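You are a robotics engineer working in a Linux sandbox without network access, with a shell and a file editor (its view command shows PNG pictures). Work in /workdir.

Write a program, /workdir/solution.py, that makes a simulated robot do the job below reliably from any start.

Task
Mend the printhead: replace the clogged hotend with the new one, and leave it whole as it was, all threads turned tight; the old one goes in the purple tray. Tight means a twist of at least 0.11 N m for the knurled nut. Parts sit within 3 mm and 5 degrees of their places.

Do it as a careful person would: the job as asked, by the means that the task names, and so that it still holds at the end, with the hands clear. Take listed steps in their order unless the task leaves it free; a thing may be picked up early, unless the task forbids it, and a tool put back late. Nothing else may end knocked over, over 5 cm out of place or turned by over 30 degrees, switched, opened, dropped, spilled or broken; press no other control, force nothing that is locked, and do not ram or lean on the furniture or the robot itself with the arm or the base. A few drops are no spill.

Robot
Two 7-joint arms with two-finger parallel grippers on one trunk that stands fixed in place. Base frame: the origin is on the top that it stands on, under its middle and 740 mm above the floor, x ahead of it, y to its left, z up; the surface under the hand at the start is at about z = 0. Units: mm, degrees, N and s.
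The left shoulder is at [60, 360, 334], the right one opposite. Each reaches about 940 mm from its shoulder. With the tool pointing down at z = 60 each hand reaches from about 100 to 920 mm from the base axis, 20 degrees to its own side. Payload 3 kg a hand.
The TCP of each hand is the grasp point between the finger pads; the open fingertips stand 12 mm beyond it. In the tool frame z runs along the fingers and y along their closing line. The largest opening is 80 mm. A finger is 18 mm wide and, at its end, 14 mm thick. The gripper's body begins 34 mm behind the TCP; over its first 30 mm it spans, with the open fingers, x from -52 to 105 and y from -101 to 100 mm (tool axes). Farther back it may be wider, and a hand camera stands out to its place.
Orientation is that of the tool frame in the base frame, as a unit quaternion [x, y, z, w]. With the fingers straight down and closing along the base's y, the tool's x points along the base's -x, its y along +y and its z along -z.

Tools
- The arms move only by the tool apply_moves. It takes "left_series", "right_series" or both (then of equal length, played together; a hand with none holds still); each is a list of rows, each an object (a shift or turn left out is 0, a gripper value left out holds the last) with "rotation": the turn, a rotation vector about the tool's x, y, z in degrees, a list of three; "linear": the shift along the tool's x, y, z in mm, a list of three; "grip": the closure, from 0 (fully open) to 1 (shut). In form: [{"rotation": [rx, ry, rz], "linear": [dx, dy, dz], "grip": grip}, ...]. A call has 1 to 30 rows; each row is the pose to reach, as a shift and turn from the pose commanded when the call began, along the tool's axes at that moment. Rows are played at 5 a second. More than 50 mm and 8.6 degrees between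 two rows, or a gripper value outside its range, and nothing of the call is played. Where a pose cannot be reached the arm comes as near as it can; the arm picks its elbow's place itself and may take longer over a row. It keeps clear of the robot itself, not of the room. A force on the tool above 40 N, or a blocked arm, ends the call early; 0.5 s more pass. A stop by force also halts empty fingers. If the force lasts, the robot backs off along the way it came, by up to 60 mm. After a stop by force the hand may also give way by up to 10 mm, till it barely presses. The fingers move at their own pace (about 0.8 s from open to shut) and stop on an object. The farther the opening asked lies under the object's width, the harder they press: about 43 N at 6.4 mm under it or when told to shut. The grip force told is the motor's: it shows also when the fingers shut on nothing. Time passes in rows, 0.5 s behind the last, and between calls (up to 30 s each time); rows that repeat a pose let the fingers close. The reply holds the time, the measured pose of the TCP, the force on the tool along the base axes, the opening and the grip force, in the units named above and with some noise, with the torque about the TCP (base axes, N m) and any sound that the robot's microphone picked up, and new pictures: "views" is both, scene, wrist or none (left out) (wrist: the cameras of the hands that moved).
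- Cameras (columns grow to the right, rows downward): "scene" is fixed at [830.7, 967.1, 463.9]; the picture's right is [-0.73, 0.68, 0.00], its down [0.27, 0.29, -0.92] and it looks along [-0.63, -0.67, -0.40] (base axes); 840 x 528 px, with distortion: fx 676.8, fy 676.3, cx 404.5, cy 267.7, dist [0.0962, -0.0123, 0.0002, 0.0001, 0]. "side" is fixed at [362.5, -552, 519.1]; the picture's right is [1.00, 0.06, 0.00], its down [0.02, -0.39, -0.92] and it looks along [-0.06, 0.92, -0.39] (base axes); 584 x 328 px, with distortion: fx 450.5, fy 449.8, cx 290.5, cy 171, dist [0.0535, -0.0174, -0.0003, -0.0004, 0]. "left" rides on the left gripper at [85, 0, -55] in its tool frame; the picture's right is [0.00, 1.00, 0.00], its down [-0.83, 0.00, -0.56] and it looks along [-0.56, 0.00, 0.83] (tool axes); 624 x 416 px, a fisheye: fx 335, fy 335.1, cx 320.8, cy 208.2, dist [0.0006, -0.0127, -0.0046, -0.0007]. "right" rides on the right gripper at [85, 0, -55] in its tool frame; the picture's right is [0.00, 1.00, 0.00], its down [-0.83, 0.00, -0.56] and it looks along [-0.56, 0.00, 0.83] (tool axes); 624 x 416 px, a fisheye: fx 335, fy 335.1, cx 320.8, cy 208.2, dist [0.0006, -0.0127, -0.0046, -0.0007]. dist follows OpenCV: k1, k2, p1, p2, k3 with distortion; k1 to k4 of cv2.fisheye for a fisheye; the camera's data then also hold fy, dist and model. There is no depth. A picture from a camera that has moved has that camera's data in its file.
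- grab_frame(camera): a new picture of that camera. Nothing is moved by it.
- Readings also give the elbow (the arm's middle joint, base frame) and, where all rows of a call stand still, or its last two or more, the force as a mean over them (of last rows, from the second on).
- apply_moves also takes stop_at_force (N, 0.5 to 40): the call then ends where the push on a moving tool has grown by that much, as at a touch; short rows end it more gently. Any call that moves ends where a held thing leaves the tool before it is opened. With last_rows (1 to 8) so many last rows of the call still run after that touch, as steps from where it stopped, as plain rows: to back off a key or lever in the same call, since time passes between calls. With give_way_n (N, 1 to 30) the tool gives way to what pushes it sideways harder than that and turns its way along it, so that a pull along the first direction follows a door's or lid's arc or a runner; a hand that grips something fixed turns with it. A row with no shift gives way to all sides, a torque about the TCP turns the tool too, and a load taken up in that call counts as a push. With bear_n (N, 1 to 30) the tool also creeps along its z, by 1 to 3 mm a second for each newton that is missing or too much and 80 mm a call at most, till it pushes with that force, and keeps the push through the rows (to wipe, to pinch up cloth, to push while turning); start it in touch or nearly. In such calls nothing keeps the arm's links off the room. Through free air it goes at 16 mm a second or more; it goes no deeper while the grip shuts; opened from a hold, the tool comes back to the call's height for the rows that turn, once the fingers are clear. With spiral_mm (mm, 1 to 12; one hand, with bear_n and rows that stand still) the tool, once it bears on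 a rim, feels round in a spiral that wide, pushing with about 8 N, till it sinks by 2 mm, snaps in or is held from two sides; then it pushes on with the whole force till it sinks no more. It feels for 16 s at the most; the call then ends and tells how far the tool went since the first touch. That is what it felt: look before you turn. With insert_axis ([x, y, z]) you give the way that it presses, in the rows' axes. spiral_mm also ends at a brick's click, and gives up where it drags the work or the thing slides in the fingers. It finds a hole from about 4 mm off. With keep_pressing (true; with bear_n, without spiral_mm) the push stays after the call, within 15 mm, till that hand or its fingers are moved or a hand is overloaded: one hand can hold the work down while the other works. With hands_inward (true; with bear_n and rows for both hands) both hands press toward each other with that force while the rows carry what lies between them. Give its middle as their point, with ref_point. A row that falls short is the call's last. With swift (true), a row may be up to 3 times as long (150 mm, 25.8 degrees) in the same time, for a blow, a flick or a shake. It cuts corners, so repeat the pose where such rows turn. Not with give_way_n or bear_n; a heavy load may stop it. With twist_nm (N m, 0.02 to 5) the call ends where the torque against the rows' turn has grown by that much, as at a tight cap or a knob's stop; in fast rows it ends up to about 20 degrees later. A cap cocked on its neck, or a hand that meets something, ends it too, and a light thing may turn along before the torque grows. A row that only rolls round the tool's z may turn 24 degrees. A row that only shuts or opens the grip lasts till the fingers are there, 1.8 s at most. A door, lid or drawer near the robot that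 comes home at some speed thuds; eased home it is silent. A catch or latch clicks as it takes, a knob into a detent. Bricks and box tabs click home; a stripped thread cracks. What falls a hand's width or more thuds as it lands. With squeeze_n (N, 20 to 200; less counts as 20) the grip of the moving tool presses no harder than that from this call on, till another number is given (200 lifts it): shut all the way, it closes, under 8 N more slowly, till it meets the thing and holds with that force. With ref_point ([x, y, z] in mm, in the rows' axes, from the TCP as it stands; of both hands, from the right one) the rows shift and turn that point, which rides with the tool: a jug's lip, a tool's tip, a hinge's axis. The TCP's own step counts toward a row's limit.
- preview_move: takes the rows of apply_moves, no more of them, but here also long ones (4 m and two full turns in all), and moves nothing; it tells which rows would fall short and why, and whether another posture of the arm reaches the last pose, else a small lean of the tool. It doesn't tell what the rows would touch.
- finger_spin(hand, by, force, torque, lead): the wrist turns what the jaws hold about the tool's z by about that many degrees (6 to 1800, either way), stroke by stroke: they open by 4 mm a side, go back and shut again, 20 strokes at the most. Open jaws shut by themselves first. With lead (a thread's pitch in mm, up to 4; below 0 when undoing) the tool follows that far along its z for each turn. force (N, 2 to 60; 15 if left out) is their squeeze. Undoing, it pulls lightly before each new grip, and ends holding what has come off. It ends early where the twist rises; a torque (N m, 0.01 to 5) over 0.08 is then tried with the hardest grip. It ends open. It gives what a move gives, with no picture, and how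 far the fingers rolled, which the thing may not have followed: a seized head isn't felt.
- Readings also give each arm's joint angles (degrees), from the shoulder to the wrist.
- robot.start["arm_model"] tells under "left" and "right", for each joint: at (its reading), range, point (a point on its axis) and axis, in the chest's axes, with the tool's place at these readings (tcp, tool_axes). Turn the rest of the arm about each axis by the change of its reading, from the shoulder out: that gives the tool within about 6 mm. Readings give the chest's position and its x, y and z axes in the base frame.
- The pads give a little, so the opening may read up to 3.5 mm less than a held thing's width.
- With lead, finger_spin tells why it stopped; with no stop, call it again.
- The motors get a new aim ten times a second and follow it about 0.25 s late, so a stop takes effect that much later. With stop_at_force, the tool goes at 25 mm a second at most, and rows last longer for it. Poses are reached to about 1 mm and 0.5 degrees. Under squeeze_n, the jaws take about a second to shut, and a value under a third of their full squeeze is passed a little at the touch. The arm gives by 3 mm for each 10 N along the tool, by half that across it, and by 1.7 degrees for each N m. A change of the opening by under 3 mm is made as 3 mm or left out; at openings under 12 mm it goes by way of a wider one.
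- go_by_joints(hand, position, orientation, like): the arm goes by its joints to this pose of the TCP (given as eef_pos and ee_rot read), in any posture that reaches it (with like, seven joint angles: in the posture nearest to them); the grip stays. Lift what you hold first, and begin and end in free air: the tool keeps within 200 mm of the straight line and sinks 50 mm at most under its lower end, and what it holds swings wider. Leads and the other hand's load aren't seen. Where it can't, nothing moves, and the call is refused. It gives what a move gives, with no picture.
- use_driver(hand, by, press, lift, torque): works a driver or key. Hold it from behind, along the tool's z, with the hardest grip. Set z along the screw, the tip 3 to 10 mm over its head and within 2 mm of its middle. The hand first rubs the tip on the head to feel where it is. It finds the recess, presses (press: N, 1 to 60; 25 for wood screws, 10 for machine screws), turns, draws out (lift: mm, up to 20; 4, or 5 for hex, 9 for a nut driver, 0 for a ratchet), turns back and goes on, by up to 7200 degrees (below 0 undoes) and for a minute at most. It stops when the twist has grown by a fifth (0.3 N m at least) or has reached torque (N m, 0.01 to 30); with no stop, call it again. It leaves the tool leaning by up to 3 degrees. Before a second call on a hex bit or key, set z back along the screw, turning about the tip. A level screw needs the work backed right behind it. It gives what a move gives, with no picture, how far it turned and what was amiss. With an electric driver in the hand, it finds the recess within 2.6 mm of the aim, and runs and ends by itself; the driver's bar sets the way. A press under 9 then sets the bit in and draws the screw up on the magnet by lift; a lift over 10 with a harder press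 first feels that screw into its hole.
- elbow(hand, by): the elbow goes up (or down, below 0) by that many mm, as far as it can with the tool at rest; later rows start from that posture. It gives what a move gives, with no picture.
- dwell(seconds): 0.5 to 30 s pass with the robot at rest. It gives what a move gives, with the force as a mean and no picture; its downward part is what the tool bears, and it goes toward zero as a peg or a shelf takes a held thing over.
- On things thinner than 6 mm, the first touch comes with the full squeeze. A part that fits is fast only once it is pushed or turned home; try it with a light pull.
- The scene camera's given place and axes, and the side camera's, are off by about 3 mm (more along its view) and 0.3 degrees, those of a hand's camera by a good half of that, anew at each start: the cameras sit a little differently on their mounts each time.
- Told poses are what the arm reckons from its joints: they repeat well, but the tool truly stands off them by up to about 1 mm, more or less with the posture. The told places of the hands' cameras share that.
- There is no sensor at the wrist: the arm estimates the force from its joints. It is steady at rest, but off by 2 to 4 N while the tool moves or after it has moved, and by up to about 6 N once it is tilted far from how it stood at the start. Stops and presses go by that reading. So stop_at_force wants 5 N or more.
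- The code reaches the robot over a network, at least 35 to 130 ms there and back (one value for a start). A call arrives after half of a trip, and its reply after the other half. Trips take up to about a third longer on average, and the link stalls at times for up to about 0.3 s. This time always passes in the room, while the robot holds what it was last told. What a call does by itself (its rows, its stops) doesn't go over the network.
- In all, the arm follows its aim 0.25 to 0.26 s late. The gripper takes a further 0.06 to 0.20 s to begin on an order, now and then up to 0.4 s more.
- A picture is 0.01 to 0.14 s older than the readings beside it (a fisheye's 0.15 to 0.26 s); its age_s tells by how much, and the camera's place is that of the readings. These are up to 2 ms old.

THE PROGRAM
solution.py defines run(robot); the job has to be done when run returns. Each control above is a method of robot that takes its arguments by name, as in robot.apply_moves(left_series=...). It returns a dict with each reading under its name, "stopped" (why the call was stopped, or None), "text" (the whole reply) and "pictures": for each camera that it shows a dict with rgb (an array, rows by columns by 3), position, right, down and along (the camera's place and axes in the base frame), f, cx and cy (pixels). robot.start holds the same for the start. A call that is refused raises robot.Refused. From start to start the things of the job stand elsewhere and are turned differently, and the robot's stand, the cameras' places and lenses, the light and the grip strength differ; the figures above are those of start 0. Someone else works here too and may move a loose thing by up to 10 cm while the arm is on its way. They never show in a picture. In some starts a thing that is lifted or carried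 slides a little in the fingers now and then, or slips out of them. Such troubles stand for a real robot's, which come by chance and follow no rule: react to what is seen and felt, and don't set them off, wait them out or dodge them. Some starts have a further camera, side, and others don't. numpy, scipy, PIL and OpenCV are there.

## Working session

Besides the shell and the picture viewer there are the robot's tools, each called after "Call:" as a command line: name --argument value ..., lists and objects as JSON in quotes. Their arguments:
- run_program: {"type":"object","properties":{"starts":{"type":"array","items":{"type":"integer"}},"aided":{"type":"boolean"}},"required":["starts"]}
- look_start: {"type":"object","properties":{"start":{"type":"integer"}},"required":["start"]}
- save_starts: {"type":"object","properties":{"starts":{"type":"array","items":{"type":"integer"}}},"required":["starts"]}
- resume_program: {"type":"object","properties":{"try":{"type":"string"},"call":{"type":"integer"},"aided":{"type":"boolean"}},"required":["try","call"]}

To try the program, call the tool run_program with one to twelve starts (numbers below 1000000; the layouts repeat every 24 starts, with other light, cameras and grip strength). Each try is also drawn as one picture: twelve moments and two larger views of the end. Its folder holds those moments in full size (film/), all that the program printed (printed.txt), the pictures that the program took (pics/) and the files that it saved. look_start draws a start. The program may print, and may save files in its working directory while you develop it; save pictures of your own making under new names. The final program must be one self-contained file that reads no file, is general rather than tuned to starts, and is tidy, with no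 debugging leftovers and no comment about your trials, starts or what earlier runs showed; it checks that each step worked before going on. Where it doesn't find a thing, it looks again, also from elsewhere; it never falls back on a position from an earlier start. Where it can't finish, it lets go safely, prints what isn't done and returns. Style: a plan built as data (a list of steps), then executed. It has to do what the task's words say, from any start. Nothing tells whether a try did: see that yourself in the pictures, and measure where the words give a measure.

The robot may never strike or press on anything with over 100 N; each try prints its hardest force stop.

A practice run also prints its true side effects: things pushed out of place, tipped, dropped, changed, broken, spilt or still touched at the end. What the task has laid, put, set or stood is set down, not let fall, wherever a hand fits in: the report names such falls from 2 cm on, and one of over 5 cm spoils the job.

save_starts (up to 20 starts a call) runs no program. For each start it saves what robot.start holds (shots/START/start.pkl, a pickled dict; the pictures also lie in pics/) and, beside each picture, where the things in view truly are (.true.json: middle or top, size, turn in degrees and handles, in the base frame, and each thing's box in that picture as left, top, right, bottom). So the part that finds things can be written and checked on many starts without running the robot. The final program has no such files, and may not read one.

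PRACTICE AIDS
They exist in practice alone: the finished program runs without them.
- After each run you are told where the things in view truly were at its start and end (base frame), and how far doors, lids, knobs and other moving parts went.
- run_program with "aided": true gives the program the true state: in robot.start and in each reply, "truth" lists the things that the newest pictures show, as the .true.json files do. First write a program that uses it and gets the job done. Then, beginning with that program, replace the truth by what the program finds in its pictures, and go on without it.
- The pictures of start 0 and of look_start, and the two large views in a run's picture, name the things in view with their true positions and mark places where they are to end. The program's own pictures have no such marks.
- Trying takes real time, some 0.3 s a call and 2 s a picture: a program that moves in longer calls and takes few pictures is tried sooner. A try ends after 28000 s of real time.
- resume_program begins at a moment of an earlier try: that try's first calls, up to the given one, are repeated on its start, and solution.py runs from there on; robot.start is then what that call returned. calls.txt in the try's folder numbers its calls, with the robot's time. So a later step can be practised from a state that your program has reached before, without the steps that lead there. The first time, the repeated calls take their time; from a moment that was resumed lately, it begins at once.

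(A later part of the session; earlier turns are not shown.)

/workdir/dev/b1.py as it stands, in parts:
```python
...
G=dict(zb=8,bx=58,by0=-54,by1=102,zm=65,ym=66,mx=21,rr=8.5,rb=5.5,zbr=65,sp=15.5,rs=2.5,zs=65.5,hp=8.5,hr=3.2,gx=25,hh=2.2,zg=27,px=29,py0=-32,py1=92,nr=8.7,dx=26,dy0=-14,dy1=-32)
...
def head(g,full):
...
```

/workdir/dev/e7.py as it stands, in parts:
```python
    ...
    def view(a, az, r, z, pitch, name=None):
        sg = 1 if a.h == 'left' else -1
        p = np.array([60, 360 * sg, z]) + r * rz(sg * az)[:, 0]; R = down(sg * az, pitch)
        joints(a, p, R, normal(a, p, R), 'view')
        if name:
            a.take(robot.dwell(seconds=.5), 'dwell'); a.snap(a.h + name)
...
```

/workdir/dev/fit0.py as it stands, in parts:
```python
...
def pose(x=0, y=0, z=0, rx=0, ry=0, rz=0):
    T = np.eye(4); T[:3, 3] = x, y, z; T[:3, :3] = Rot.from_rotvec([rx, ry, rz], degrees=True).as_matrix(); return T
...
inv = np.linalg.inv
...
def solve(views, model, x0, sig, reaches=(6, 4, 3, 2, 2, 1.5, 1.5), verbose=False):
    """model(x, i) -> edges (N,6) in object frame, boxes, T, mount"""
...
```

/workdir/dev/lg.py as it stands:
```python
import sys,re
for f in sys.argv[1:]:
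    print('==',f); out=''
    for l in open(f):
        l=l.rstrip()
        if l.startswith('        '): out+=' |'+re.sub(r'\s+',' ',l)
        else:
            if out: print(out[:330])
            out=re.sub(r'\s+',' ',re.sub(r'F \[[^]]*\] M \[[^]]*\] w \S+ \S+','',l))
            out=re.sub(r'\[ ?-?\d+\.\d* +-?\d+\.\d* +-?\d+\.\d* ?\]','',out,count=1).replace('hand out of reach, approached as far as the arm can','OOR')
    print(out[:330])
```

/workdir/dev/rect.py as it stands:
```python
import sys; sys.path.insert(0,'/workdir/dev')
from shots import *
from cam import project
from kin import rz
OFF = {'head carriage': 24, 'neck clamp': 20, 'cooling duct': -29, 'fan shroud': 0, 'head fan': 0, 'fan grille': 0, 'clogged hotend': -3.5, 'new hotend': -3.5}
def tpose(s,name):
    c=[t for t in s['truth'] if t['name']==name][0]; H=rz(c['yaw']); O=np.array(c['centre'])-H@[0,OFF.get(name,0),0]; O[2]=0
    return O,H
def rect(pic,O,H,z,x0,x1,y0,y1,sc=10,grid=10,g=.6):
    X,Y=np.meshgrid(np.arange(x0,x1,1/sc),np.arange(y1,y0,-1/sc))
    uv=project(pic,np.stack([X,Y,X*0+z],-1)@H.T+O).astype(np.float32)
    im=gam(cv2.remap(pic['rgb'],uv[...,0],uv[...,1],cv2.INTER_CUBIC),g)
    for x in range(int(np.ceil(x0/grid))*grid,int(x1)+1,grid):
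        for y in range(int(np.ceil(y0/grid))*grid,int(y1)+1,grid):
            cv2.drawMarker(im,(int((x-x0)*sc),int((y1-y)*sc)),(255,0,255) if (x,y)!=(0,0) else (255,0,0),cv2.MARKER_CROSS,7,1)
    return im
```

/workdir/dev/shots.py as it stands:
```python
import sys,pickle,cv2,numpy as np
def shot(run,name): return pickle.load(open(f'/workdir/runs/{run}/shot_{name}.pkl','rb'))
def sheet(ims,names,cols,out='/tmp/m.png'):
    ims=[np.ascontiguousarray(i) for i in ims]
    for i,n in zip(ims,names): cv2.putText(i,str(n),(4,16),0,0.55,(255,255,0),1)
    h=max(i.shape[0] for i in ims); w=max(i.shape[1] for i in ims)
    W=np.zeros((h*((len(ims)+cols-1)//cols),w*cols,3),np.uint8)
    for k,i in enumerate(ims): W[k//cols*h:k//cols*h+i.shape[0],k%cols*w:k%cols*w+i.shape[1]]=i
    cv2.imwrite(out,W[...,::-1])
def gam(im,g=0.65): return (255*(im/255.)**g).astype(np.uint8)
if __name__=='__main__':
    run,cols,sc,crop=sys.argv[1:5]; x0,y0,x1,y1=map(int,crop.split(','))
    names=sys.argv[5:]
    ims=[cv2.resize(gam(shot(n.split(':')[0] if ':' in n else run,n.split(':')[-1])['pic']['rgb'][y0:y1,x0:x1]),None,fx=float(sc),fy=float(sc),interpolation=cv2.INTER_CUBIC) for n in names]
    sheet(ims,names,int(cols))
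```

Call:
run_program --starts '[96,97,98,99,100,101,102,103,104,105,106,107]' --aided true

```text
start 96: the program ran to its end; ended at 27 s after 22 calls; force stops 0; side effects: none; picture: runs/009_start96/film.png
truly, at the start (base frame, mm): head carriage middle [350.0, 514.0, 51.0], turned -69.0 degrees; new hotend middle [226.0, 354.0, 11.0], turned 117.0 degrees; neck clamp middle [346.0, 513.0, 52.0], turned -69.0 degrees; cooling duct middle [300.0, 495.0, 52.0], turned -69.0 degrees; fan shroud middle [327.0, 505.0, 64.0], turned -69.0 degrees; head fan middle [327.0, 505.0, 76.0], turned -69.0 degrees; fan grille middle [327.0, 505.0, 88.0], turned -69.0 degrees; knurled nut middle [339.0, 531.0, 98.0], turned -69.0 degrees; knurled nut middle [316.0, 480.0, 98.0], turned -69.0 degrees; purple tray top [81.0, 166.0, 4.0], turned -138.0 degrees; leaflet middle [522.0, 178.0, 133.0], turned -151.0 degrees; sun gear middle [293.0, -18.0, 19.0], turned -140.0 degrees; leaflet middle [793.0, -121.0, 133.0], turned 45.0 degrees
truly, at the end (base frame, mm): head carriage middle [350.0, 514.0, 51.0], turned -69.0 degrees; new hotend middle [226.0, 354.0, 11.0], turned 117.0 degrees; neck clamp middle [346.0, 513.0, 52.0], turned -69.0 degrees; cooling duct middle [300.0, 495.0, 52.0], turned -69.0 degrees; fan shroud middle [327.0, 505.0, 64.0], turned -69.0 degrees; head fan middle [327.0, 505.0, 76.0], turned -69.0 degrees; fan grille middle [327.0, 505.0, 88.0], turned -69.0 degrees; knurled nut middle [339.0, 531.0, 98.0], turned -69.0 degrees; knurled nut middle [316.0, 480.0, 98.0], turned -69.0 degrees; purple tray top [81.0, 166.0, 4.0], turned -138.0 degrees; sun gear middle [293.0, -18.0, 19.0], turned -140.0 degrees; leaflet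 middle [522.0, 178.0, 133.0], turned -151.0 degrees; leaflet middle [54.0, -874.0, 133.0], turned 45.0 degrees
done

start 97: the program ran to its end; ended at 75 s after 60 calls; force stops 0; side effects: none; picture: runs/009_start97/film.png
truly, at the start (base frame, mm): head carriage middle [565.0, -240.0, 51.0], turned 113.0 degrees; new hotend middle [436.0, -85.0, 11.0], turned -92.0 degrees; neck clamp middle [569.0, -239.0, 52.0], turned 113.0 degrees; cooling duct middle [614.0, -220.0, 52.0], turned 113.0 degrees; fan shroud middle [588.0, -231.0, 64.0], turned 113.0 degrees; head fan middle [588.0, -231.0, 76.0], turned 113.0 degrees; fan grille middle [588.0, -231.0, 88.0], turned 113.0 degrees; knurled nut middle [577.0, -257.0, 98.0], turned 113.0 degrees; knurled nut middle [598.0, -205.0, 98.0], turned 113.0 degrees; clogged hotend middle [591.0, -230.0, 45.0], turned 113.0 degrees; purple tray top [336.0, 39.0, 4.0], turned -146.0 degrees; leaflet middle [365.0, -383.0, 133.0], turned 131.0 degrees; purple tray middle [336.0, 39.0, 14.0], turned -146.0 degrees
truly, at the end (base frame, mm): head carriage middle [565.0, -240.0, 51.0], turned 113.0 degrees; new hotend middle [436.0, -85.0, 11.0], turned -92.0 degrees; neck clamp middle [569.0, -239.0, 52.0], turned 113.0 degrees; cooling duct middle [614.0, -220.0, 52.0], turned 113.0 degrees; fan shroud middle [588.0, -231.0, 64.0], turned 113.0 degrees; head fan middle [588.0, -231.0, 76.0], turned 113.0 degrees; fan grille middle [588.0, -231.0, 88.0], turned 113.0 degrees; knurled nut middle [577.0, -257.0, 98.0], turned 113.0 degrees; knurled nut middle [598.0, -205.0, 98.0], turned 113.0 degrees; clogged hotend middle [591.0, -230.0, 45.0], turned 113.0 degrees; purple tray top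 [336.0, 39.0, 4.0], turned -146.0 degrees; leaflet middle [365.0, -383.0, 133.0], turned 131.0 degrees; purple tray middle [336.0, 39.0, 14.0], turned -146.0 degrees
done

start 98: the program ran to its end; ended at 29 s after 22 calls; force stops 0; side effects: none; picture: runs/009_start98/film.png
truly, at the start (base frame, mm): head carriage middle [242.0, 286.0, 51.0], turned -143.0 degrees; new hotend middle [48.0, 182.0, 11.0], turned -16.0 degrees; neck clamp middle [240.0, 289.0, 52.0], turned -143.0 degrees; cooling duct middle [210.0, 328.0, 52.0], turned -143.0 degrees; fan shroud middle [228.0, 305.0, 64.0], turned -143.0 degrees; head fan middle [228.0, 305.0, 76.0], turned -143.0 degrees; fan grille middle [228.0, 305.0, 88.0], turned -143.0 degrees; knurled nut middle [256.0, 301.0, 98.0], turned -143.0 degrees; knurled nut middle [200.0, 309.0, 98.0], turned -143.0 degrees; clogged hotend middle [226.0, 308.0, 45.0], turned -143.0 degrees; purple tray top [190.0, 25.0, 4.0], turned -93.0 degrees; sun gear middle [470.0, 45.0, 19.0], turned -94.0 degrees; leaflet middle [508.0, 417.0, 133.0], turned -101.0 degrees; purple tray middle [190.0, 25.0, 14.0], turned -93.0 degrees
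truly, at the end (base frame, mm): head carriage middle [242.0, 286.0, 51.0], turned -143.0 degrees; new hotend middle [48.0, 182.0, 11.0], turned -16.0 degrees; neck clamp middle [240.0, 289.0, 52.0], turned -143.0 degrees; cooling duct middle [210.0, 328.0, 52.0], turned -143.0 degrees; fan shroud middle [228.0, 305.0, 64.0], turned -143.0 degrees; head fan middle [228.0, 305.0, 76.0], turned -143.0 degrees; fan grille middle [228.0, 305.0, 88.0], turned -143.0 degrees; knurled nut middle [256.0, 301.0, 98.0], turned -143.0 degrees; knurled nut middle [200.0, 309.0, 98.0], turned -143.0 degrees; clogged hotend middle [226.0, 308.0, 45.0], turned -143.0 degrees; purple tray top [190.0, 25.0, 4.0], turned -93.0 degrees; gear stand middle [300.0, -730.0, 38.0], turned -90.0 degrees; sun gear middle [470.0, 45.0, 19.0], turned -94.0 degrees
done

start 99: the program ran to its end; ended at 26 s after 22 calls; force stops 0; side effects: none; picture: runs/009_start99/film.png
truly, at the start (base frame, mm): head carriage middle [311.0, 512.0, 51.0], turned -107.0 degrees; new hotend middle [341.0, 315.0, 11.0], turned 131.0 degrees; neck clamp middle [307.0, 513.0, 52.0], turned -107.0 degrees; cooling duct middle [260.0, 527.0, 52.0], turned -107.0 degrees; fan shroud middle [288.0, 519.0, 64.0], turned -107.0 degrees; head fan middle [288.0, 519.0, 76.0], turned -107.0 degrees; fan grille middle [288.0, 519.0, 88.0], turned -107.0 degrees; knurled nut middle [313.0, 532.0, 98.0], turned -107.0 degrees; knurled nut middle [263.0, 506.0, 98.0], turned -107.0 degrees; clogged hotend middle [284.0, 520.0, 45.0], turned -107.0 degrees; purple tray top [81.0, 166.0, 4.0], turned -138.0 degrees; leaflet middle [533.0, 275.0, 133.0], turned -142.0 degrees; leaflet middle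 [793.0, -121.0, 133.0], turned 45.0 degrees; sun gear middle [293.0, -18.0, 19.0], turned -140.0 degrees
truly, at the end (base frame, mm): head carriage middle [311.0, 512.0, 51.0], turned -107.0 degrees; new hotend middle [341.0, 315.0, 11.0], turned 131.0 degrees; neck clamp middle [307.0, 513.0, 52.0], turned -107.0 degrees; cooling duct middle [260.0, 527.0, 52.0], turned -107.0 degrees; fan shroud middle [288.0, 519.0, 64.0], turned -107.0 degrees; head fan middle [288.0, 519.0, 76.0], turned -107.0 degrees; fan grille middle [288.0, 519.0, 88.0], turned -107.0 degrees; knurled nut middle [313.0, 532.0, 98.0], turned -107.0 degrees; knurled nut middle [263.0, 506.0, 98.0], turned -107.0 degrees; clogged hotend middle [284.0, 520.0, 45.0], turned -107.0 degrees; purple tray top [81.0, 166.0, 4.0], turned -138.0 degrees; sun gear middle [293.0, -18.0, 19.0], turned -140.0 degrees; leaflet middle [54.0, -874.0, 133.0], turned 45.0 degrees
done

start 100: the program ran to its end; ended at 75 s after 60 calls; force stops 0; side effects: none; picture: runs/009_start100/film.png
truly, at the start (base frame, mm): head carriage middle [551.0, -374.0, 51.0], turned 118.0 degrees; new hotend middle [669.0, -227.0, 11.0], turned -63.0 degrees; neck clamp middle [555.0, -372.0, 52.0], turned 118.0 degrees; cooling duct middle [598.0, -349.0, 52.0], turned 118.0 degrees; fan shroud middle [572.0, -363.0, 64.0], turned 118.0 degrees; head fan middle [572.0, -363.0, 76.0], turned 118.0 degrees; fan grille middle [572.0, -363.0, 88.0], turned 118.0 degrees; knurled nut middle [564.0, -390.0, 98.0], turned 118.0 degrees; knurled nut middle [581.0, -336.0, 98.0], turned 118.0 degrees; clogged hotend middle [576.0, -361.0, 45.0], turned 118.0 degrees; purple tray top [378.0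, -81.0, 4.0], turned 132.0 degrees; leaflet middle [360.0, -526.0, 133.0], turned 142.0 degrees; purple tray middle [378.0, -81.0, 14.0], turned 132.0 degrees
truly, at the end (base frame, mm): head carriage middle [551.0, -374.0, 51.0], turned 118.0 degrees; new hotend middle [669.0, -227.0, 11.0], turned -63.0 degrees; neck clamp middle [555.0, -372.0, 52.0], turned 118.0 degrees; cooling duct middle [598.0, -349.0, 52.0], turned 118.0 degrees; fan shroud middle [572.0, -363.0, 64.0], turned 118.0 degrees; head fan middle [572.0, -363.0, 76.0], turned 118.0 degrees; fan grille middle [572.0, -363.0, 88.0], turned 118.0 degrees; knurled nut middle [564.0, -390.0, 98.0], turned 118.0 degrees; knurled nut middle [581.0, -336.0, 98.0], turned 118.0 degrees; clogged hotend middle [576.0, -361.0, 45.0], turned 118.0 degrees; purple tray top [378.0, -81.0, 4.0], turned 132.0 degrees; leaflet middle [363.0, -525.0, 133.0], turned 141.0 degrees; purple tray middle [378.0, -81.0, 14.0], turned 132.0 degrees; sun gear middle [195.0, -293.0, 19.0], turned 131.0 degrees
done

start 101: the program ran to its end; ended at 76 s after 60 calls; force stops 0; side effects: none; picture: runs/009_start101/film.png
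truly, at the start (base frame, mm): head carriage middle [468.0, -165.0, 51.0], turned -162.0 degrees; new hotend middle [379.0, 40.0, 11.0], turned 178.0 degrees; neck clamp middle [467.0, -161.0, 52.0], turned -162.0 degrees; cooling duct middle [452.0, -115.0, 52.0], turned -162.0 degrees; fan shroud middle [461.0, -142.0, 64.0], turned -162.0 degrees; head fan middle [461.0, -142.0, 76.0], turned -162.0 degrees; fan grille middle [461.0, -142.0, 88.0], turned -162.0 degrees; knurled nut middle [486.0, -155.0, 98.0], turned -162.0 degrees; knurled nut middle [435.0, -130.0, 98.0], turned -162.0 degrees; clogged hotend middle [460.0, -139.0, 45.0], turned -162.0 degrees; purple tray top [237.0, -11.0, 4.0], turned 132.0 degrees; leaflet middle [368.0, -399.0, 133.0], turned 138.0 degrees
truly, at the end (base frame, mm): head carriage middle [468.0, -165.0, 51.0], turned -162.0 degrees; new hotend middle [379.0, 40.0, 11.0], turned 178.0 degrees; neck clamp middle [467.0, -161.0, 52.0], turned -162.0 degrees; cooling duct middle [452.0, -115.0, 52.0], turned -162.0 degrees; fan shroud middle [461.0, -142.0, 64.0], turned -162.0 degrees; head fan middle [461.0, -142.0, 76.0], turned -162.0 degrees; fan grille middle [461.0, -142.0, 88.0], turned -162.0 degrees; knurled nut middle [486.0, -155.0, 98.0], turned -162.0 degrees; knurled nut middle [435.0, -130.0, 98.0], turned -162.0 degrees; clogged hotend middle [460.0, -139.0, 45.0], turned -162.0 degrees; purple tray top [237.0, -11.0, 4.0], turned 132.0 degrees; leaflet middle [368.0, -399.0, 133.0], turned 138.0 degrees; purple tray middle [237.0, -11.0, 14.0], turned 132.0 degrees; sun gear middle [53.0, -223.0, 19.0], turned 131.0 degrees
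done

start 102: the program ran to its end; ended at 28 s after 22 calls; force stops 0; side effects: none; picture: runs/009_start102/film.png
truly, at the start (base frame, mm): head carriage middle [290.0, 275.0, 51.0], turned -139.0 degrees; new hotend middle [225.0, 431.0, 11.0], turned -44.0 degrees; neck clamp middle [287.0, 278.0, 52.0], turned -139.0 degrees; cooling duct middle [255.0, 315.0, 52.0], turned -139.0 degrees; fan shroud middle [274.0, 293.0, 64.0], turned -139.0 degrees; head fan middle [274.0, 293.0, 76.0], turned -139.0 degrees; fan grille middle [274.0, 293.0, 88.0], turned -139.0 degrees; knurled nut middle [302.0, 291.0, 98.0], turned -139.0 degrees; knurled nut middle [246.0, 295.0, 98.0], turned -139.0 degrees; clogged hotend middle [272.0, 295.0, 45.0], turned -139.0 degrees; purple tray top [81.0, 166.0, 4.0], turned -138.0 degrees; leaflet middle [533.0, 142.0, 133.0], turned -143.0 degrees; sun gear middle [293.0, -18.0, 19.0], turned -140.0 degrees; leaflet middle [793.0, -121.0, 133.0], turned 45.0 degrees
truly, at the end (base frame, mm): head carriage middle [290.0, 275.0, 51.0], turned -139.0 degrees; new hotend middle [225.0, 431.0, 11.0], turned -44.0 degrees; neck clamp middle [287.0, 278.0, 52.0], turned -139.0 degrees; cooling duct middle [255.0, 315.0, 52.0], turned -139.0 degrees; fan shroud middle [274.0, 293.0, 64.0], turned -139.0 degrees; head fan middle [274.0, 293.0, 76.0], turned -139.0 degrees; fan grille middle [274.0, 293.0, 88.0], turned -139.0 degrees; knurled nut middle [302.0, 291.0, 98.0], turned -139.0 degrees; knurled nut middle [246.0, 295.0, 98.0], turned -139.0 degrees; clogged hotend middle [272.0, 295.0, 45.0], turned -139.0 degrees; purple tray top [81.0, 166.0, 4.0], turned -138.0 degrees; leaflet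 middle [533.0, 142.0, 133.0], turned -143.0 degrees; sun gear middle [293.0, -18.0, 19.0], turned -140.0 degrees; leaflet middle [54.0, -874.0, 133.0], turned 45.0 degrees
done

start 103: the program ran to its end; ended at 29 s after 22 calls; force stops 0; side effects: none; picture: runs/009_start103/film.png
truly, at the start (base frame, mm): head carriage middle [377.0, 428.0, 51.0], turned -149.0 degrees; new hotend middle [181.0, 377.0, 11.0], turned 46.0 degrees; neck clamp middle [375.0, 431.0, 52.0], turned -149.0 degrees; cooling duct middle [350.0, 474.0, 52.0], turned -149.0 degrees; fan shroud middle [365.0, 449.0, 64.0], turned -149.0 degrees; head fan middle [365.0, 449.0, 76.0], turned -149.0 degrees; fan grille middle [365.0, 449.0, 88.0], turned -149.0 degrees; knurled nut middle [392.0, 442.0, 98.0], turned -149.0 degrees; knurled nut middle [337.0, 456.0, 98.0], turned -149.0 degrees; clogged hotend middle [363.0, 452.0, 45.0], turned -149.0 degrees; purple tray top [81.0, 166.0, 4.0], turned -138.0 degrees; leaflet middle [528.0, 164.0, 133.0], turned -142.0 degrees; leaflet middle [793.0, -121.0, 133.0], turned 45.0 degrees; sun gear middle [293.0, -18.0, 19.0], turned -140.0 degrees
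truly, at the end (base frame, mm): head carriage middle [377.0, 428.0, 51.0], turned -149.0 degrees; new hotend middle [181.0, 377.0, 11.0], turned 46.0 degrees; neck clamp middle [375.0, 431.0, 52.0], turned -149.0 degrees; cooling duct middle [350.0, 474.0, 52.0], turned -149.0 degrees; fan shroud middle [365.0, 449.0, 64.0], turned -149.0 degrees; head fan middle [365.0, 449.0, 76.0], turned -149.0 degrees; fan grille middle [365.0, 449.0, 88.0], turned -149.0 degrees; knurled nut middle [392.0, 442.0, 98.0], turned -149.0 degrees; knurled nut middle [337.0, 456.0, 98.0], turned -149.0 degrees; clogged hotend middle [363.0, 452.0, 45.0], turned -149.0 degrees; purple tray top [81.0, 166.0, 4.0], turned -138.0 degrees; leaflet middle [528.0, 164.0, 133.0], turned -142.0 degrees; sun gear middle [293.0, -18.0, 19.0], turned -140.0 degrees; leaflet middle [54.0, -874.0, 133.0], turned 45.0 degrees
done

start 104: the program ran to its end; ended at 73 s after 60 calls; force stops 0; side effects: none; picture: runs/009_start104/film.png
truly, at the start (base frame, mm): head carriage middle [634.0, -348.0, 51.0], turned 119.0 degrees; new hotend middle [574.0, -146.0, 11.0], turned -131.0 degrees; neck clamp middle [638.0, -346.0, 52.0], turned 119.0 degrees; cooling duct middle [681.0, -322.0, 52.0], turned 119.0 degrees; fan shroud middle [655.0, -336.0, 64.0], turned 119.0 degrees; head fan middle [655.0, -336.0, 76.0], turned 119.0 degrees; fan grille middle [655.0, -336.0, 88.0], turned 119.0 degrees; knurled nut middle [648.0, -364.0, 98.0], turned 119.0 degrees; knurled nut middle [663.0, -309.0, 98.0], turned 119.0 degrees; clogged hotend middle [658.0, -335.0, 45.0], turned 119.0 degrees; purple tray top [482.0, -23.0, 4.0], turned 130.0 degrees; leaflet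 middle [385.0, -492.0, 133.0], turned 117.0 degrees; sun gear middle [195.0, -293.0, 19.0], turned 131.0 degrees; purple tray middle [482.0, -23.0, 14.0], turned 130.0 degrees
truly, at the end (base frame, mm): head carriage middle [634.0, -348.0, 51.0], turned 119.0 degrees; new hotend middle [574.0, -146.0, 11.0], turned -131.0 degrees; neck clamp middle [638.0, -346.0, 52.0], turned 119.0 degrees; cooling duct middle [681.0, -322.0, 52.0], turned 119.0 degrees; fan shroud middle [655.0, -336.0, 64.0], turned 119.0 degrees; head fan middle [655.0, -336.0, 76.0], turned 119.0 degrees; fan grille middle [655.0, -336.0, 88.0], turned 119.0 degrees; knurled nut middle [648.0, -364.0, 98.0], turned 119.0 degrees; knurled nut middle [663.0, -309.0, 98.0], turned 119.0 degrees; clogged hotend middle [658.0, -335.0, 45.0], turned 119.0 degrees; purple tray top [482.0, -23.0, 4.0], turned 130.0 degrees; leaflet middle [385.0, -492.0, 133.0], turned 117.0 degrees; purple tray middle [482.0, -23.0, 14.0], turned 130.0 degrees
done

start 105: the program ran to its end; ended at 71 s after 60 calls; force stops 0; side effects: none; picture: runs/009_start105/film.png
truly, at the start (base frame, mm): head carriage middle [520.0, -214.0, 51.0], turned 113.0 degrees; new hotend middle [403.0, 97.0, 11.0], turned 89.0 degrees; neck clamp middle [523.0, -213.0, 52.0], turned 113.0 degrees; cooling duct middle [568.0, -193.0, 52.0], turned 113.0 degrees; fan shroud middle [542.0, -205.0, 64.0], turned 113.0 degrees; head fan middle [542.0, -205.0, 76.0], turned 113.0 degrees; fan grille middle [542.0, -205.0, 88.0], turned 113.0 degrees; knurled nut middle [531.0, -231.0, 98.0], turned 113.0 degrees; knurled nut middle [552.0, -178.0, 98.0], turned 113.0 degrees; clogged hotend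 middle [545.0, -203.0, 45.0], turned 113.0 degrees; purple tray top [339.0, -54.0, 4.0], turned 135.0 degrees; leaflet middle [350.0, -363.0, 133.0], turned 137.0 degrees; purple tray middle [339.0, -54.0, 14.0], turned 135.0 degrees
truly, at the end (base frame, mm): head carriage middle [520.0, -214.0, 51.0], turned 113.0 degrees; new hotend middle [403.0, 97.0, 11.0], turned 89.0 degrees; neck clamp middle [523.0, -213.0, 52.0], turned 113.0 degrees; cooling duct middle [568.0, -193.0, 52.0], turned 113.0 degrees; fan shroud middle [542.0, -205.0, 64.0], turned 113.0 degrees; head fan middle [542.0, -205.0, 76.0], turned 113.0 degrees; fan grille middle [542.0, -205.0, 88.0], turned 113.0 degrees; knurled nut middle [531.0, -231.0, 98.0], turned 113.0 degrees; knurled nut middle [552.0, -178.0, 98.0], turned 113.0 degrees; clogged hotend middle [545.0, -203.0, 45.0], turned 113.0 degrees; purple tray top [339.0, -54.0, 4.0], turned 135.0 degrees; leaflet middle [350.0, -363.0, 133.0], turned 137.0 degrees; purple tray middle [339.0, -54.0, 14.0], turned 135.0 degrees
done

start 106: the program ran to its end; ended at 78 s after 60 calls; force stops 0; side effects: none; picture: runs/009_start106/film.png
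truly, at the start (base frame, mm): head carriage middle [689.0, -338.0, 51.0], turned -168.0 degrees; new hotend middle [534.0, -244.0, 11.0], turned -148.0 degrees; neck clamp middle [688.0, -334.0, 52.0], turned -168.0 degrees; cooling duct middle [678.0, -286.0, 52.0], turned -168.0 degrees; fan shroud middle [684.0, -314.0, 64.0], turned -168.0 degrees; head fan middle [684.0, -314.0, 76.0], turned -168.0 degrees; fan grille middle [684.0, -314.0, 88.0], turned -168.0 degrees; knurled nut middle [708.0, -330.0, 98.0], turned -168.0 degrees; knurled nut middle [660.0, -299.0, 98.0], turned -168.0 degrees; clogged hotend middle [683.0, -311.0, 45.0], turned -168.0 degrees; purple tray top [463.0, -50.0, 4.0], turned 37.0 degrees; leaflet middle [347.0, -542.0, 133.0], turned 144.0 degrees; purple tray middle [463.0, -50.0, 14.0], turned 37.0 degrees
truly, at the end (base frame, mm): head carriage middle [683.0, -336.0, 51.0], turned -164.0 degrees; new hotend middle [534.0, -244.0, 11.0], turned -148.0 degrees; neck clamp middle [682.0, -332.0, 52.0], turned -164.0 degrees; cooling duct middle [669.0, -285.0, 52.0], turned -164.0 degrees; fan shroud middle [677.0, -313.0, 64.0], turned -164.0 degrees; head fan middle [677.0, -313.0, 76.0], turned -164.0 degrees; fan grille middle [677.0, -313.0, 88.0], turned -164.0 degrees; knurled nut middle [702.0, -327.0, 98.0], turned -164.0 degrees; knurled nut middle [652.0, -299.0, 98.0], turned -164.0 degrees; clogged hotend middle [676.0, -310.0, 45.0], turned -164.0 degrees; purple tray top [463.0, -50.0, 4.0], turned 37.0 degrees; purple tray middle [463.0, -50.0, 14.0], turned 37.0 degrees; leaflet middle [347.0, -542.0, 133.0], turned 144.0 degrees
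done

start 107: the program ran to its end; ended at 27 s after 22 calls; force stops 0; side effects: none; picture: runs/009_start107/film.png
truly, at the start (base frame, mm): head carriage middle [326.0, 530.0, 51.0], turned -140.0 degrees; new hotend middle [240.0, 290.0, 11.0], turned -102.0 degrees; neck clamp middle [323.0, 533.0, 52.0], turned -140.0 degrees; cooling duct middle [291.0, 570.0, 52.0], turned -140.0 degrees; fan shroud middle [310.0, 548.0, 64.0], turned -140.0 degrees; head fan middle [310.0, 548.0, 76.0], turned -140.0 degrees; fan grille middle [310.0, 548.0, 88.0], turned -140.0 degrees; knurled nut middle [338.0, 546.0, 98.0], turned -140.0 degrees; knurled nut middle [282.0, 550.0, 98.0], turned -140.0 degrees; clogged hotend middle [308.0, 551.0, 45.0], turned -140.0 degrees; purple tray top [81.0, 166.0, 4.0], turned -138.0 degrees; leaflet middle [567.0, 211.0, 133.0], turned -151.0 degrees; sun gear middle [293.0, -18.0, 19.0], turned -140.0 degrees; leaflet middle [793.0, -121.0, 133.0], turned 45.0 degrees
truly, at the end (base frame, mm): head carriage middle [326.0, 530.0, 51.0], turned -140.0 degrees; new hotend middle [240.0, 290.0, 11.0], turned -102.0 degrees; neck clamp middle [323.0, 533.0, 52.0], turned -140.0 degrees; cooling duct middle [291.0, 570.0, 52.0], turned -140.0 degrees; fan shroud middle [310.0, 548.0, 64.0], turned -140.0 degrees; head fan middle [310.0, 548.0, 76.0], turned -140.0 degrees; fan grille middle [310.0, 548.0, 88.0], turned -140.0 degrees; knurled nut middle [338.0, 546.0, 98.0], turned -140.0 degrees; knurled nut middle [282.0, 550.0, 98.0], turned -140.0 degrees; clogged hotend middle [308.0, 551.0, 45.0], turned -140.0 degrees; purple tray top [81.0, 166.0, 4.0], turned -138.0 degrees; sun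 gear middle [293.0, -18.0, 19.0], turned -140.0 degrees; leaflet middle [54.0, -874.0, 133.0], turned 45.0 degrees
done
```

```bash
cd /workdir; python3 dev/lg.py runs/009_start106/log.txt | tail -24 | cut -c1-170; grep -i -E "leant|press|heard" runs/009_start100/log.txt | head -3 | cut -c1-300; cat > dev/b3.py <<'E'
import sys; sys.path.insert(0,'/workdir/dev')
from b1 import *
G.update(zb=12,zm=66,zs=67,zbr=66.5,zg=31,px=30.5,rr=8.8,hp=8.6,hh=2.2,nr=8.5)
E,B=head(G,True)
for run in sys.argv[1:]:
    names=['c0','c1_now','c1','c1_late','c2_now','c2','c3','c4','c5','c6','s0','s1']
    S=[shot(run,n) for n in names]; V=[view(s) for s in S]
    O,H=tpose(S[0],'head carriage'); T0=np.eye(4); T0[:3,:3]=H; T0[:3,3]=O
    k=[0,2,5,6,7]
    x,sd,q,info=solve([V[i] for i in k],lambda x,i:(E,B,T0@pose(x[0],x[1],x[2],0,0,x[3]),pose(*x[4:])),[0]*10,[3,3,1,3,1.5,1.5,2.5,.3,.3,.3])
    print(run,round(q,2),x); T1=T0@pose(x[0],x[1],x[2],0,0,x[3]); M=pose(*x[4:])
    for n,v,s in zip(names,V,S):
        y,sd,q,info=solve([v],lambda x,i:(E,B,T1@pose(0,0,90)@pose(*x)@pose(0,0,-90),M),[0]*6,[3,3,3,1,1,1])
        d=(inv(v.tool)@v.told)[:3,3]
        print('   %-8s'%n,y,round(q,2),'cam in tool',d)
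E
python3 dev/b3.py 009_start97 009_start100 009_start101 009_start105
```

```text
 24.6 2s dwell  q [0, 18, 0, 77, 0, 110, 0] | snap left1
 27.1 7s view  q [48, 8, 3, 93, 0, 119, 0] | err [-0.55 -0.38 0. ]
 28.3 3s dwell  q [48, 8, 3, 93, 0, 119, 0] | snap left2
 33.3 14s view  q [-87, -20, -2, 125, -1, 75, 1] | err [-0.1 0.2 0.5]
 36.6 39s joints  q [3, 14, 2, 101, 0, 66, -98] | err [0.36 0.15 0.4 ]
 38.0 4s joints  q [2, 26, 2, 110, -1, 43, -97] | err [ 0.46 -0.35 -0.1 ] | snap c0_now
 39.3 5s dwell  q [2, 26, 2, 110, -1, 43, -97] | snap c0
 40.4 5s joints  q [2, 29, 2, 110, -2, 41, -97] | err [ 0.66 -0.35 0.1 ] | snap c1_now
 41.7 5s dwell  q [2, 29, 2, 110, -2, 41, -97] | snap c1
 44.5 8s dwell  q [2, 29, 2, 110, -2, 41, -97] | snap c1_late
 47.7 9s joints  q [4, 29, 0, 110, 0, 41, -188] | err [ 0.26 0.05 -0.4 ] | snap c2_now
 49.0 6s dwell  q [4, 29, 0, 110, 0, 41, -188] | snap c2
 56.3 17s joints  q [6, 29, -1, 110, 1, 41, 82] | err [ 0.16 -0.35 -0.4 ] | snap c3_now
 57.6 5s dwell  q [6, 29, -1, 110, 1, 41, 82] | snap c3
 60.8 8s joints  q [4, 29, 0, 110, 0, 41, -8] | err [-0.04 0.05 -0.4 ] | snap c4_now
 62.1 4s dwell  q [4, 29, 0, 110, 0, 41, -8] | snap c4
 65.2 8s joints  q [3, 29, 1, 110, -1, 41, -97] | err [ 0.16 0.05 -0.3 ] | snap c5_now
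 66.5 4s dwell  q [3, 29, 1, 110, -1, 41, -97] | snap c5
 68.3 5s joints  q [12, 28, -3, 110, -34, 46, -68] | err [ 0.26 -0.55 0.3 ] | snap c6_now
 69.6 4s dwell  q [12, 28, -3, 110, -34, 46, -68] | snap c6
 72.1 6s joints  q [35, 34, -33, 109, 26, 45, -114] | err [-0.04 -0.35 -0.1 ]
 73.2 2s dwell  q [35, 34, -33, 109, 26, 45, -114] | snap s0
 76.1 35s joints  q [-28, 34, 35, 109, -27, 45, -81] | err [-0.14 0.05 -0.4 ]
 77.3 2s dwell  q [-28, 34, 35, 109, -27, 45, -81] | snap s1
009_start97 0.76 [-0.7  -0.88  0.63 -0.49 -1.33 -0.42  2.85  0.05  0.05  0.21]
   c0       [-0.2   0.09 -0.19  0.12 -0.02 -0.01] 0.9 cam in tool [ 84.54   0.03 -54.83]
   c1_now   [ 0.01 -0.12  0.06 -0.01 -0.01 -0.01] 0.9 cam in tool [ 84.62   0.37 -55.07]
   c1       [-0.05 -0.08  0.    0.06 -0.04 -0.02] 0.9 cam in tool [ 84.56   0.26 -55.13]
   c1_late  [-0.    0.02  0.05  0.05 -0.03 -0.01] 0.89 cam in tool [ 84.65   0.29 -55.23]
   c2_now   [ 0.15  0.03 -0.03  0.13 -0.31  0.06] 0.75 cam in tool [ 84.73  -0.29 -54.91]
   c2       [ 0.01  0.03  0.02  0.1  -0.35  0.1 ] 0.74 cam in tool [ 84.69  -0.43 -54.91]
   c3       [ 0.02  0.09 -0.06 -0.01 -0.01 -0.05] 0.8 cam in tool [ 85.68   0.02 -54.9 ]
   c4       [-0.08 -0.12 -0.23  0.01  0.03 -0.05] 0.75 cam in tool [ 85.27   0.48 -55.19]
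   c5       [ 0.02  0.14 -0.12  0.15 -0.   -0.03] 0.9 cam in tool [ 84.93   0.21 -55.  ]
   c6       [ 0.04 -0.34  0.    0.02  0.04 -0.05] 0.93 cam in tool [ 84.26   0.37 -55.66]
   s0       [ 0.    0.21 -0.07  0.05 -0.03 -0.  ] 0.89 cam in tool [ 84.7    0.32 -54.87]
   s1       [ 0.06  0.19 -0.13  0.05 -0.05 -0.02] 0.88 cam in tool [ 84.68   0.19 -54.87]
009_start100 0.79 [-1.04 -0.2   0.01 -0.03 -1.66  0.1   0.34  0.06 -0.03  0.07]
   c0       [ 0.02 -0.03 -0.03  0.14  0.1   0.02] 0.91 cam in tool [ 84.66  -0.78 -55.02]
   c1_now   [ 0.02 -0.16 -0.38  0.22  0.12  0.01] 0.89 cam in tool [ 84.88  -0.78 -55.22]
   c1       [-0.   -0.03 -0.02  0.26  0.09  0.01] 0.89 cam in tool [ 84.88  -0.78 -55.22]
   c1_late  [-0.   -0.02  0.04  0.29  0.09  0.01] 0.89 cam in tool [ 84.93  -0.87 -55.22]
   c2_now   [ 1.17 -0.1  -0.37  0.21  0.02  0.13] 0.74 cam in tool [ 85.85   0.11 -55.05]
   c2       [ 0.17  0.   -0.13  0.17  0.02  0.08] 0.7 cam in tool [ 85.76   0.07 -55.15]
   c3       [ 0.06 -0.26  0.22 -0.33  0.14 -0.04] 0.8 cam in tool [ 85.2    0.71 -55.02]
   c4       [ 0.04 -0.02  0.02 -0.01  0.1  -0.03] 0.74 cam in tool [ 84.28   0.07 -55.04]
   c5       [ 0.09 -0.05 -0.23  0.31  0.13  0.02] 0.87 cam in tool [ 85.07  -0.97 -54.94]
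   c6       [-0.15 -0.29 -0.1   0.32  0.1   0.02] 0.91 cam in tool [ 85.03  -0.93 -55.18]
   s0       [ 0.23 -0.04  0.01  0.23  0.1   0.04] 0.9 cam in tool [ 84.96  -0.44 -55.1 ]
   s1       [ 0.08 -0.16 -0.08  0.3   0.1   0.03] 0.85 cam in tool [ 84.9   -0.54 -55.01]
009_start101 0.77 [-0.26  1.27  0.22  0.32  0.22 -0.06  2.68 -0.16 -0.12 -0.03]
   c0       [-0.04  0.04 -0.15  0.    0.03  0.01] 0.9 cam in tool [ 86.2   -0.31 -55.  ]
   c1_now   [ 0.14 -0.16  0.05  0.15  0.01  0.03] 0.87 cam in tool [ 85.83  -0.11 -55.2 ]
   c1       [ 0.13 -0.06 -0.06  0.08  0.    0.01] 0.86 cam in tool [ 85.92  -0.08 -55.  ]
   c1_late  [ 0.14 -0.03 -0.02  0.06  0.01  0.03] 0.86 cam in tool [ 85.92  -0.08 -55.  ]
   c2_now   [ 0.09 -0.04 -0.02  0.12 -0.28  0.02] 0.76 cam in tool [ 85.31   1.08 -54.98]
   c2       [ 0.05 -0.05  0.01  0.14 -0.28  0.1 ] 0.76 cam in tool [ 85.31   0.88 -55.08]
   c3       [-0.02 -0.2   0.06 -0.04 -0.06  0.01] 0.85 cam in tool [ 84.35   0.34 -54.74]
   c4       [-0.38  0.09 -0.24  0.01  0.14 -0.  ] 0.75 cam in tool [ 84.7   -0.66 -54.82]
   c5       [ 0.08 -0.2  -0.28  0.07  0.02  0.01] 0.85 cam in tool [ 85.79  -0.26 -54.8 ]
   c6       [-0.09 -0.06 -0.31  0.13  0.05  0.03] 0.93 cam in tool [ 85.68  -0.01 -54.21]
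   s0       [ 0.06 -0.07 -0.16  0.07  0.04  0.04] 0.82 cam in tool [ 86.01  -0.27 -55.  ]
   s1       [-0.02 -0.11 -0.08  0.01  0.02 -0.  ] 0.87 cam in tool [ 85.77  -0.12 -55.04]
009_start105 0.79 [ 0.91  0.89 -0.15 -0.25  0.36  0.31 -0.64 -0.09  0.06  0.08]
   c0       [ 0.   -0.07 -0.06  0.17  0.01 -0.01] 0.93 cam in tool [ 85.2    0.86 -55.13]
   c1_now   [-0.1  -0.24 -0.01  0.03 -0.02  0.  ] 0.93 cam in tool [ 85.57   0.85 -55.13]
   c1       [-0.13  0.08  0.12  0.08 -0.04 -0.02] 0.89 cam in tool [ 85.57   0.85 -55.03]
   c1_late  [-0.1   0.11  0.15  0.05 -0.05  0.  ] 0.88 cam in tool [ 85.57   0.85 -55.03]
   c2_now   [-0.11  0.09  0.01  0.08 -0.32  0.1 ] 0.73 cam in tool [ 84.15   0.59 -54.91]
   c2       [-0.05  0.08 -0.04  0.06 -0.34  0.1 ] 0.71 cam in tool [ 84.15   0.59 -54.91]
   c3       [ 0.   -0.02  0.1  -0.15 -0.1  -0.07] 0.83 cam in tool [ 84.63  -1.05 -54.7 ]
   c4       [ 0.02 -0.06 -0.14 -0.06  0.07 -0.06] 0.75 cam in tool [ 86.28  -0.35 -54.89]
   c5       [-0.26 -0.1  -0.02  0.14  0.01 -0.03] 0.89 cam in tool [ 85.33   0.82 -54.9 ]
   c6       [ 0.09  0.1   0.2  -0.12  0.07  0.04] 0.93 cam in tool [ 85.35   0.94 -55.11]
   s0       [-0.4   0.09 -0.24  0.16 -0.02 -0.02] 0.91 cam in tool [ 85.4    0.18 -54.97]
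   s1       [ 0.02  0.07  0.11  0.17 -0.03 -0.  ] 0.91 cam in tool [ 85.33   0.4  -55.2 ]
```

```bash
cd /workdir; python3 - <<'E'
import sys; sys.path.insert(0,'/workdir/dev')
from shots import *
s=shot('009_start97','c1'); print({k:v for k,v in s['pic'].items() if k!='rgb'}); print(s['R'].T@np.array([s['pic'][k] for k in('right','down','along')]).T)
ims=[];names=[]
for r in (96,98,100,103):
    for n in ('left0','left1','left2','right0','right1','right2'):
        ims.append(cv2.resize(shot(f'009_start{r}',n)['pic']['rgb'],None,fx=.6,fy=.6,interpolation=cv2.INTER_AREA)); names.append(f'{r} {n}')
sheet(ims,names,6)
E
```

```text
{'position': array([ 509.7, -264. ,  183.2]), 'right': array([-0.3861,  0.9224,  0.0036]), 'down': array([0.7639, 0.3176, 0.5618]), 'along': array([ 0.517 ,  0.2196, -0.8273]), 'f': 335.0, 'cx': 320.8, 'cy': 208.2, 'fy': 335.1, 'dist': array([ 0.0006, -0.0127, -0.0046, -0.0007]), 'model': 'fisheye', 'age_s': 0.195}
[[-2.29316170e-03 -8.27505934e-01 -5.61375349e-01]
 [ 9.99949992e-01 -2.78275119e-03  3.55680494e-05]
 [-1.63841838e-03 -5.61478758e-01  8.27524118e-01]]
```

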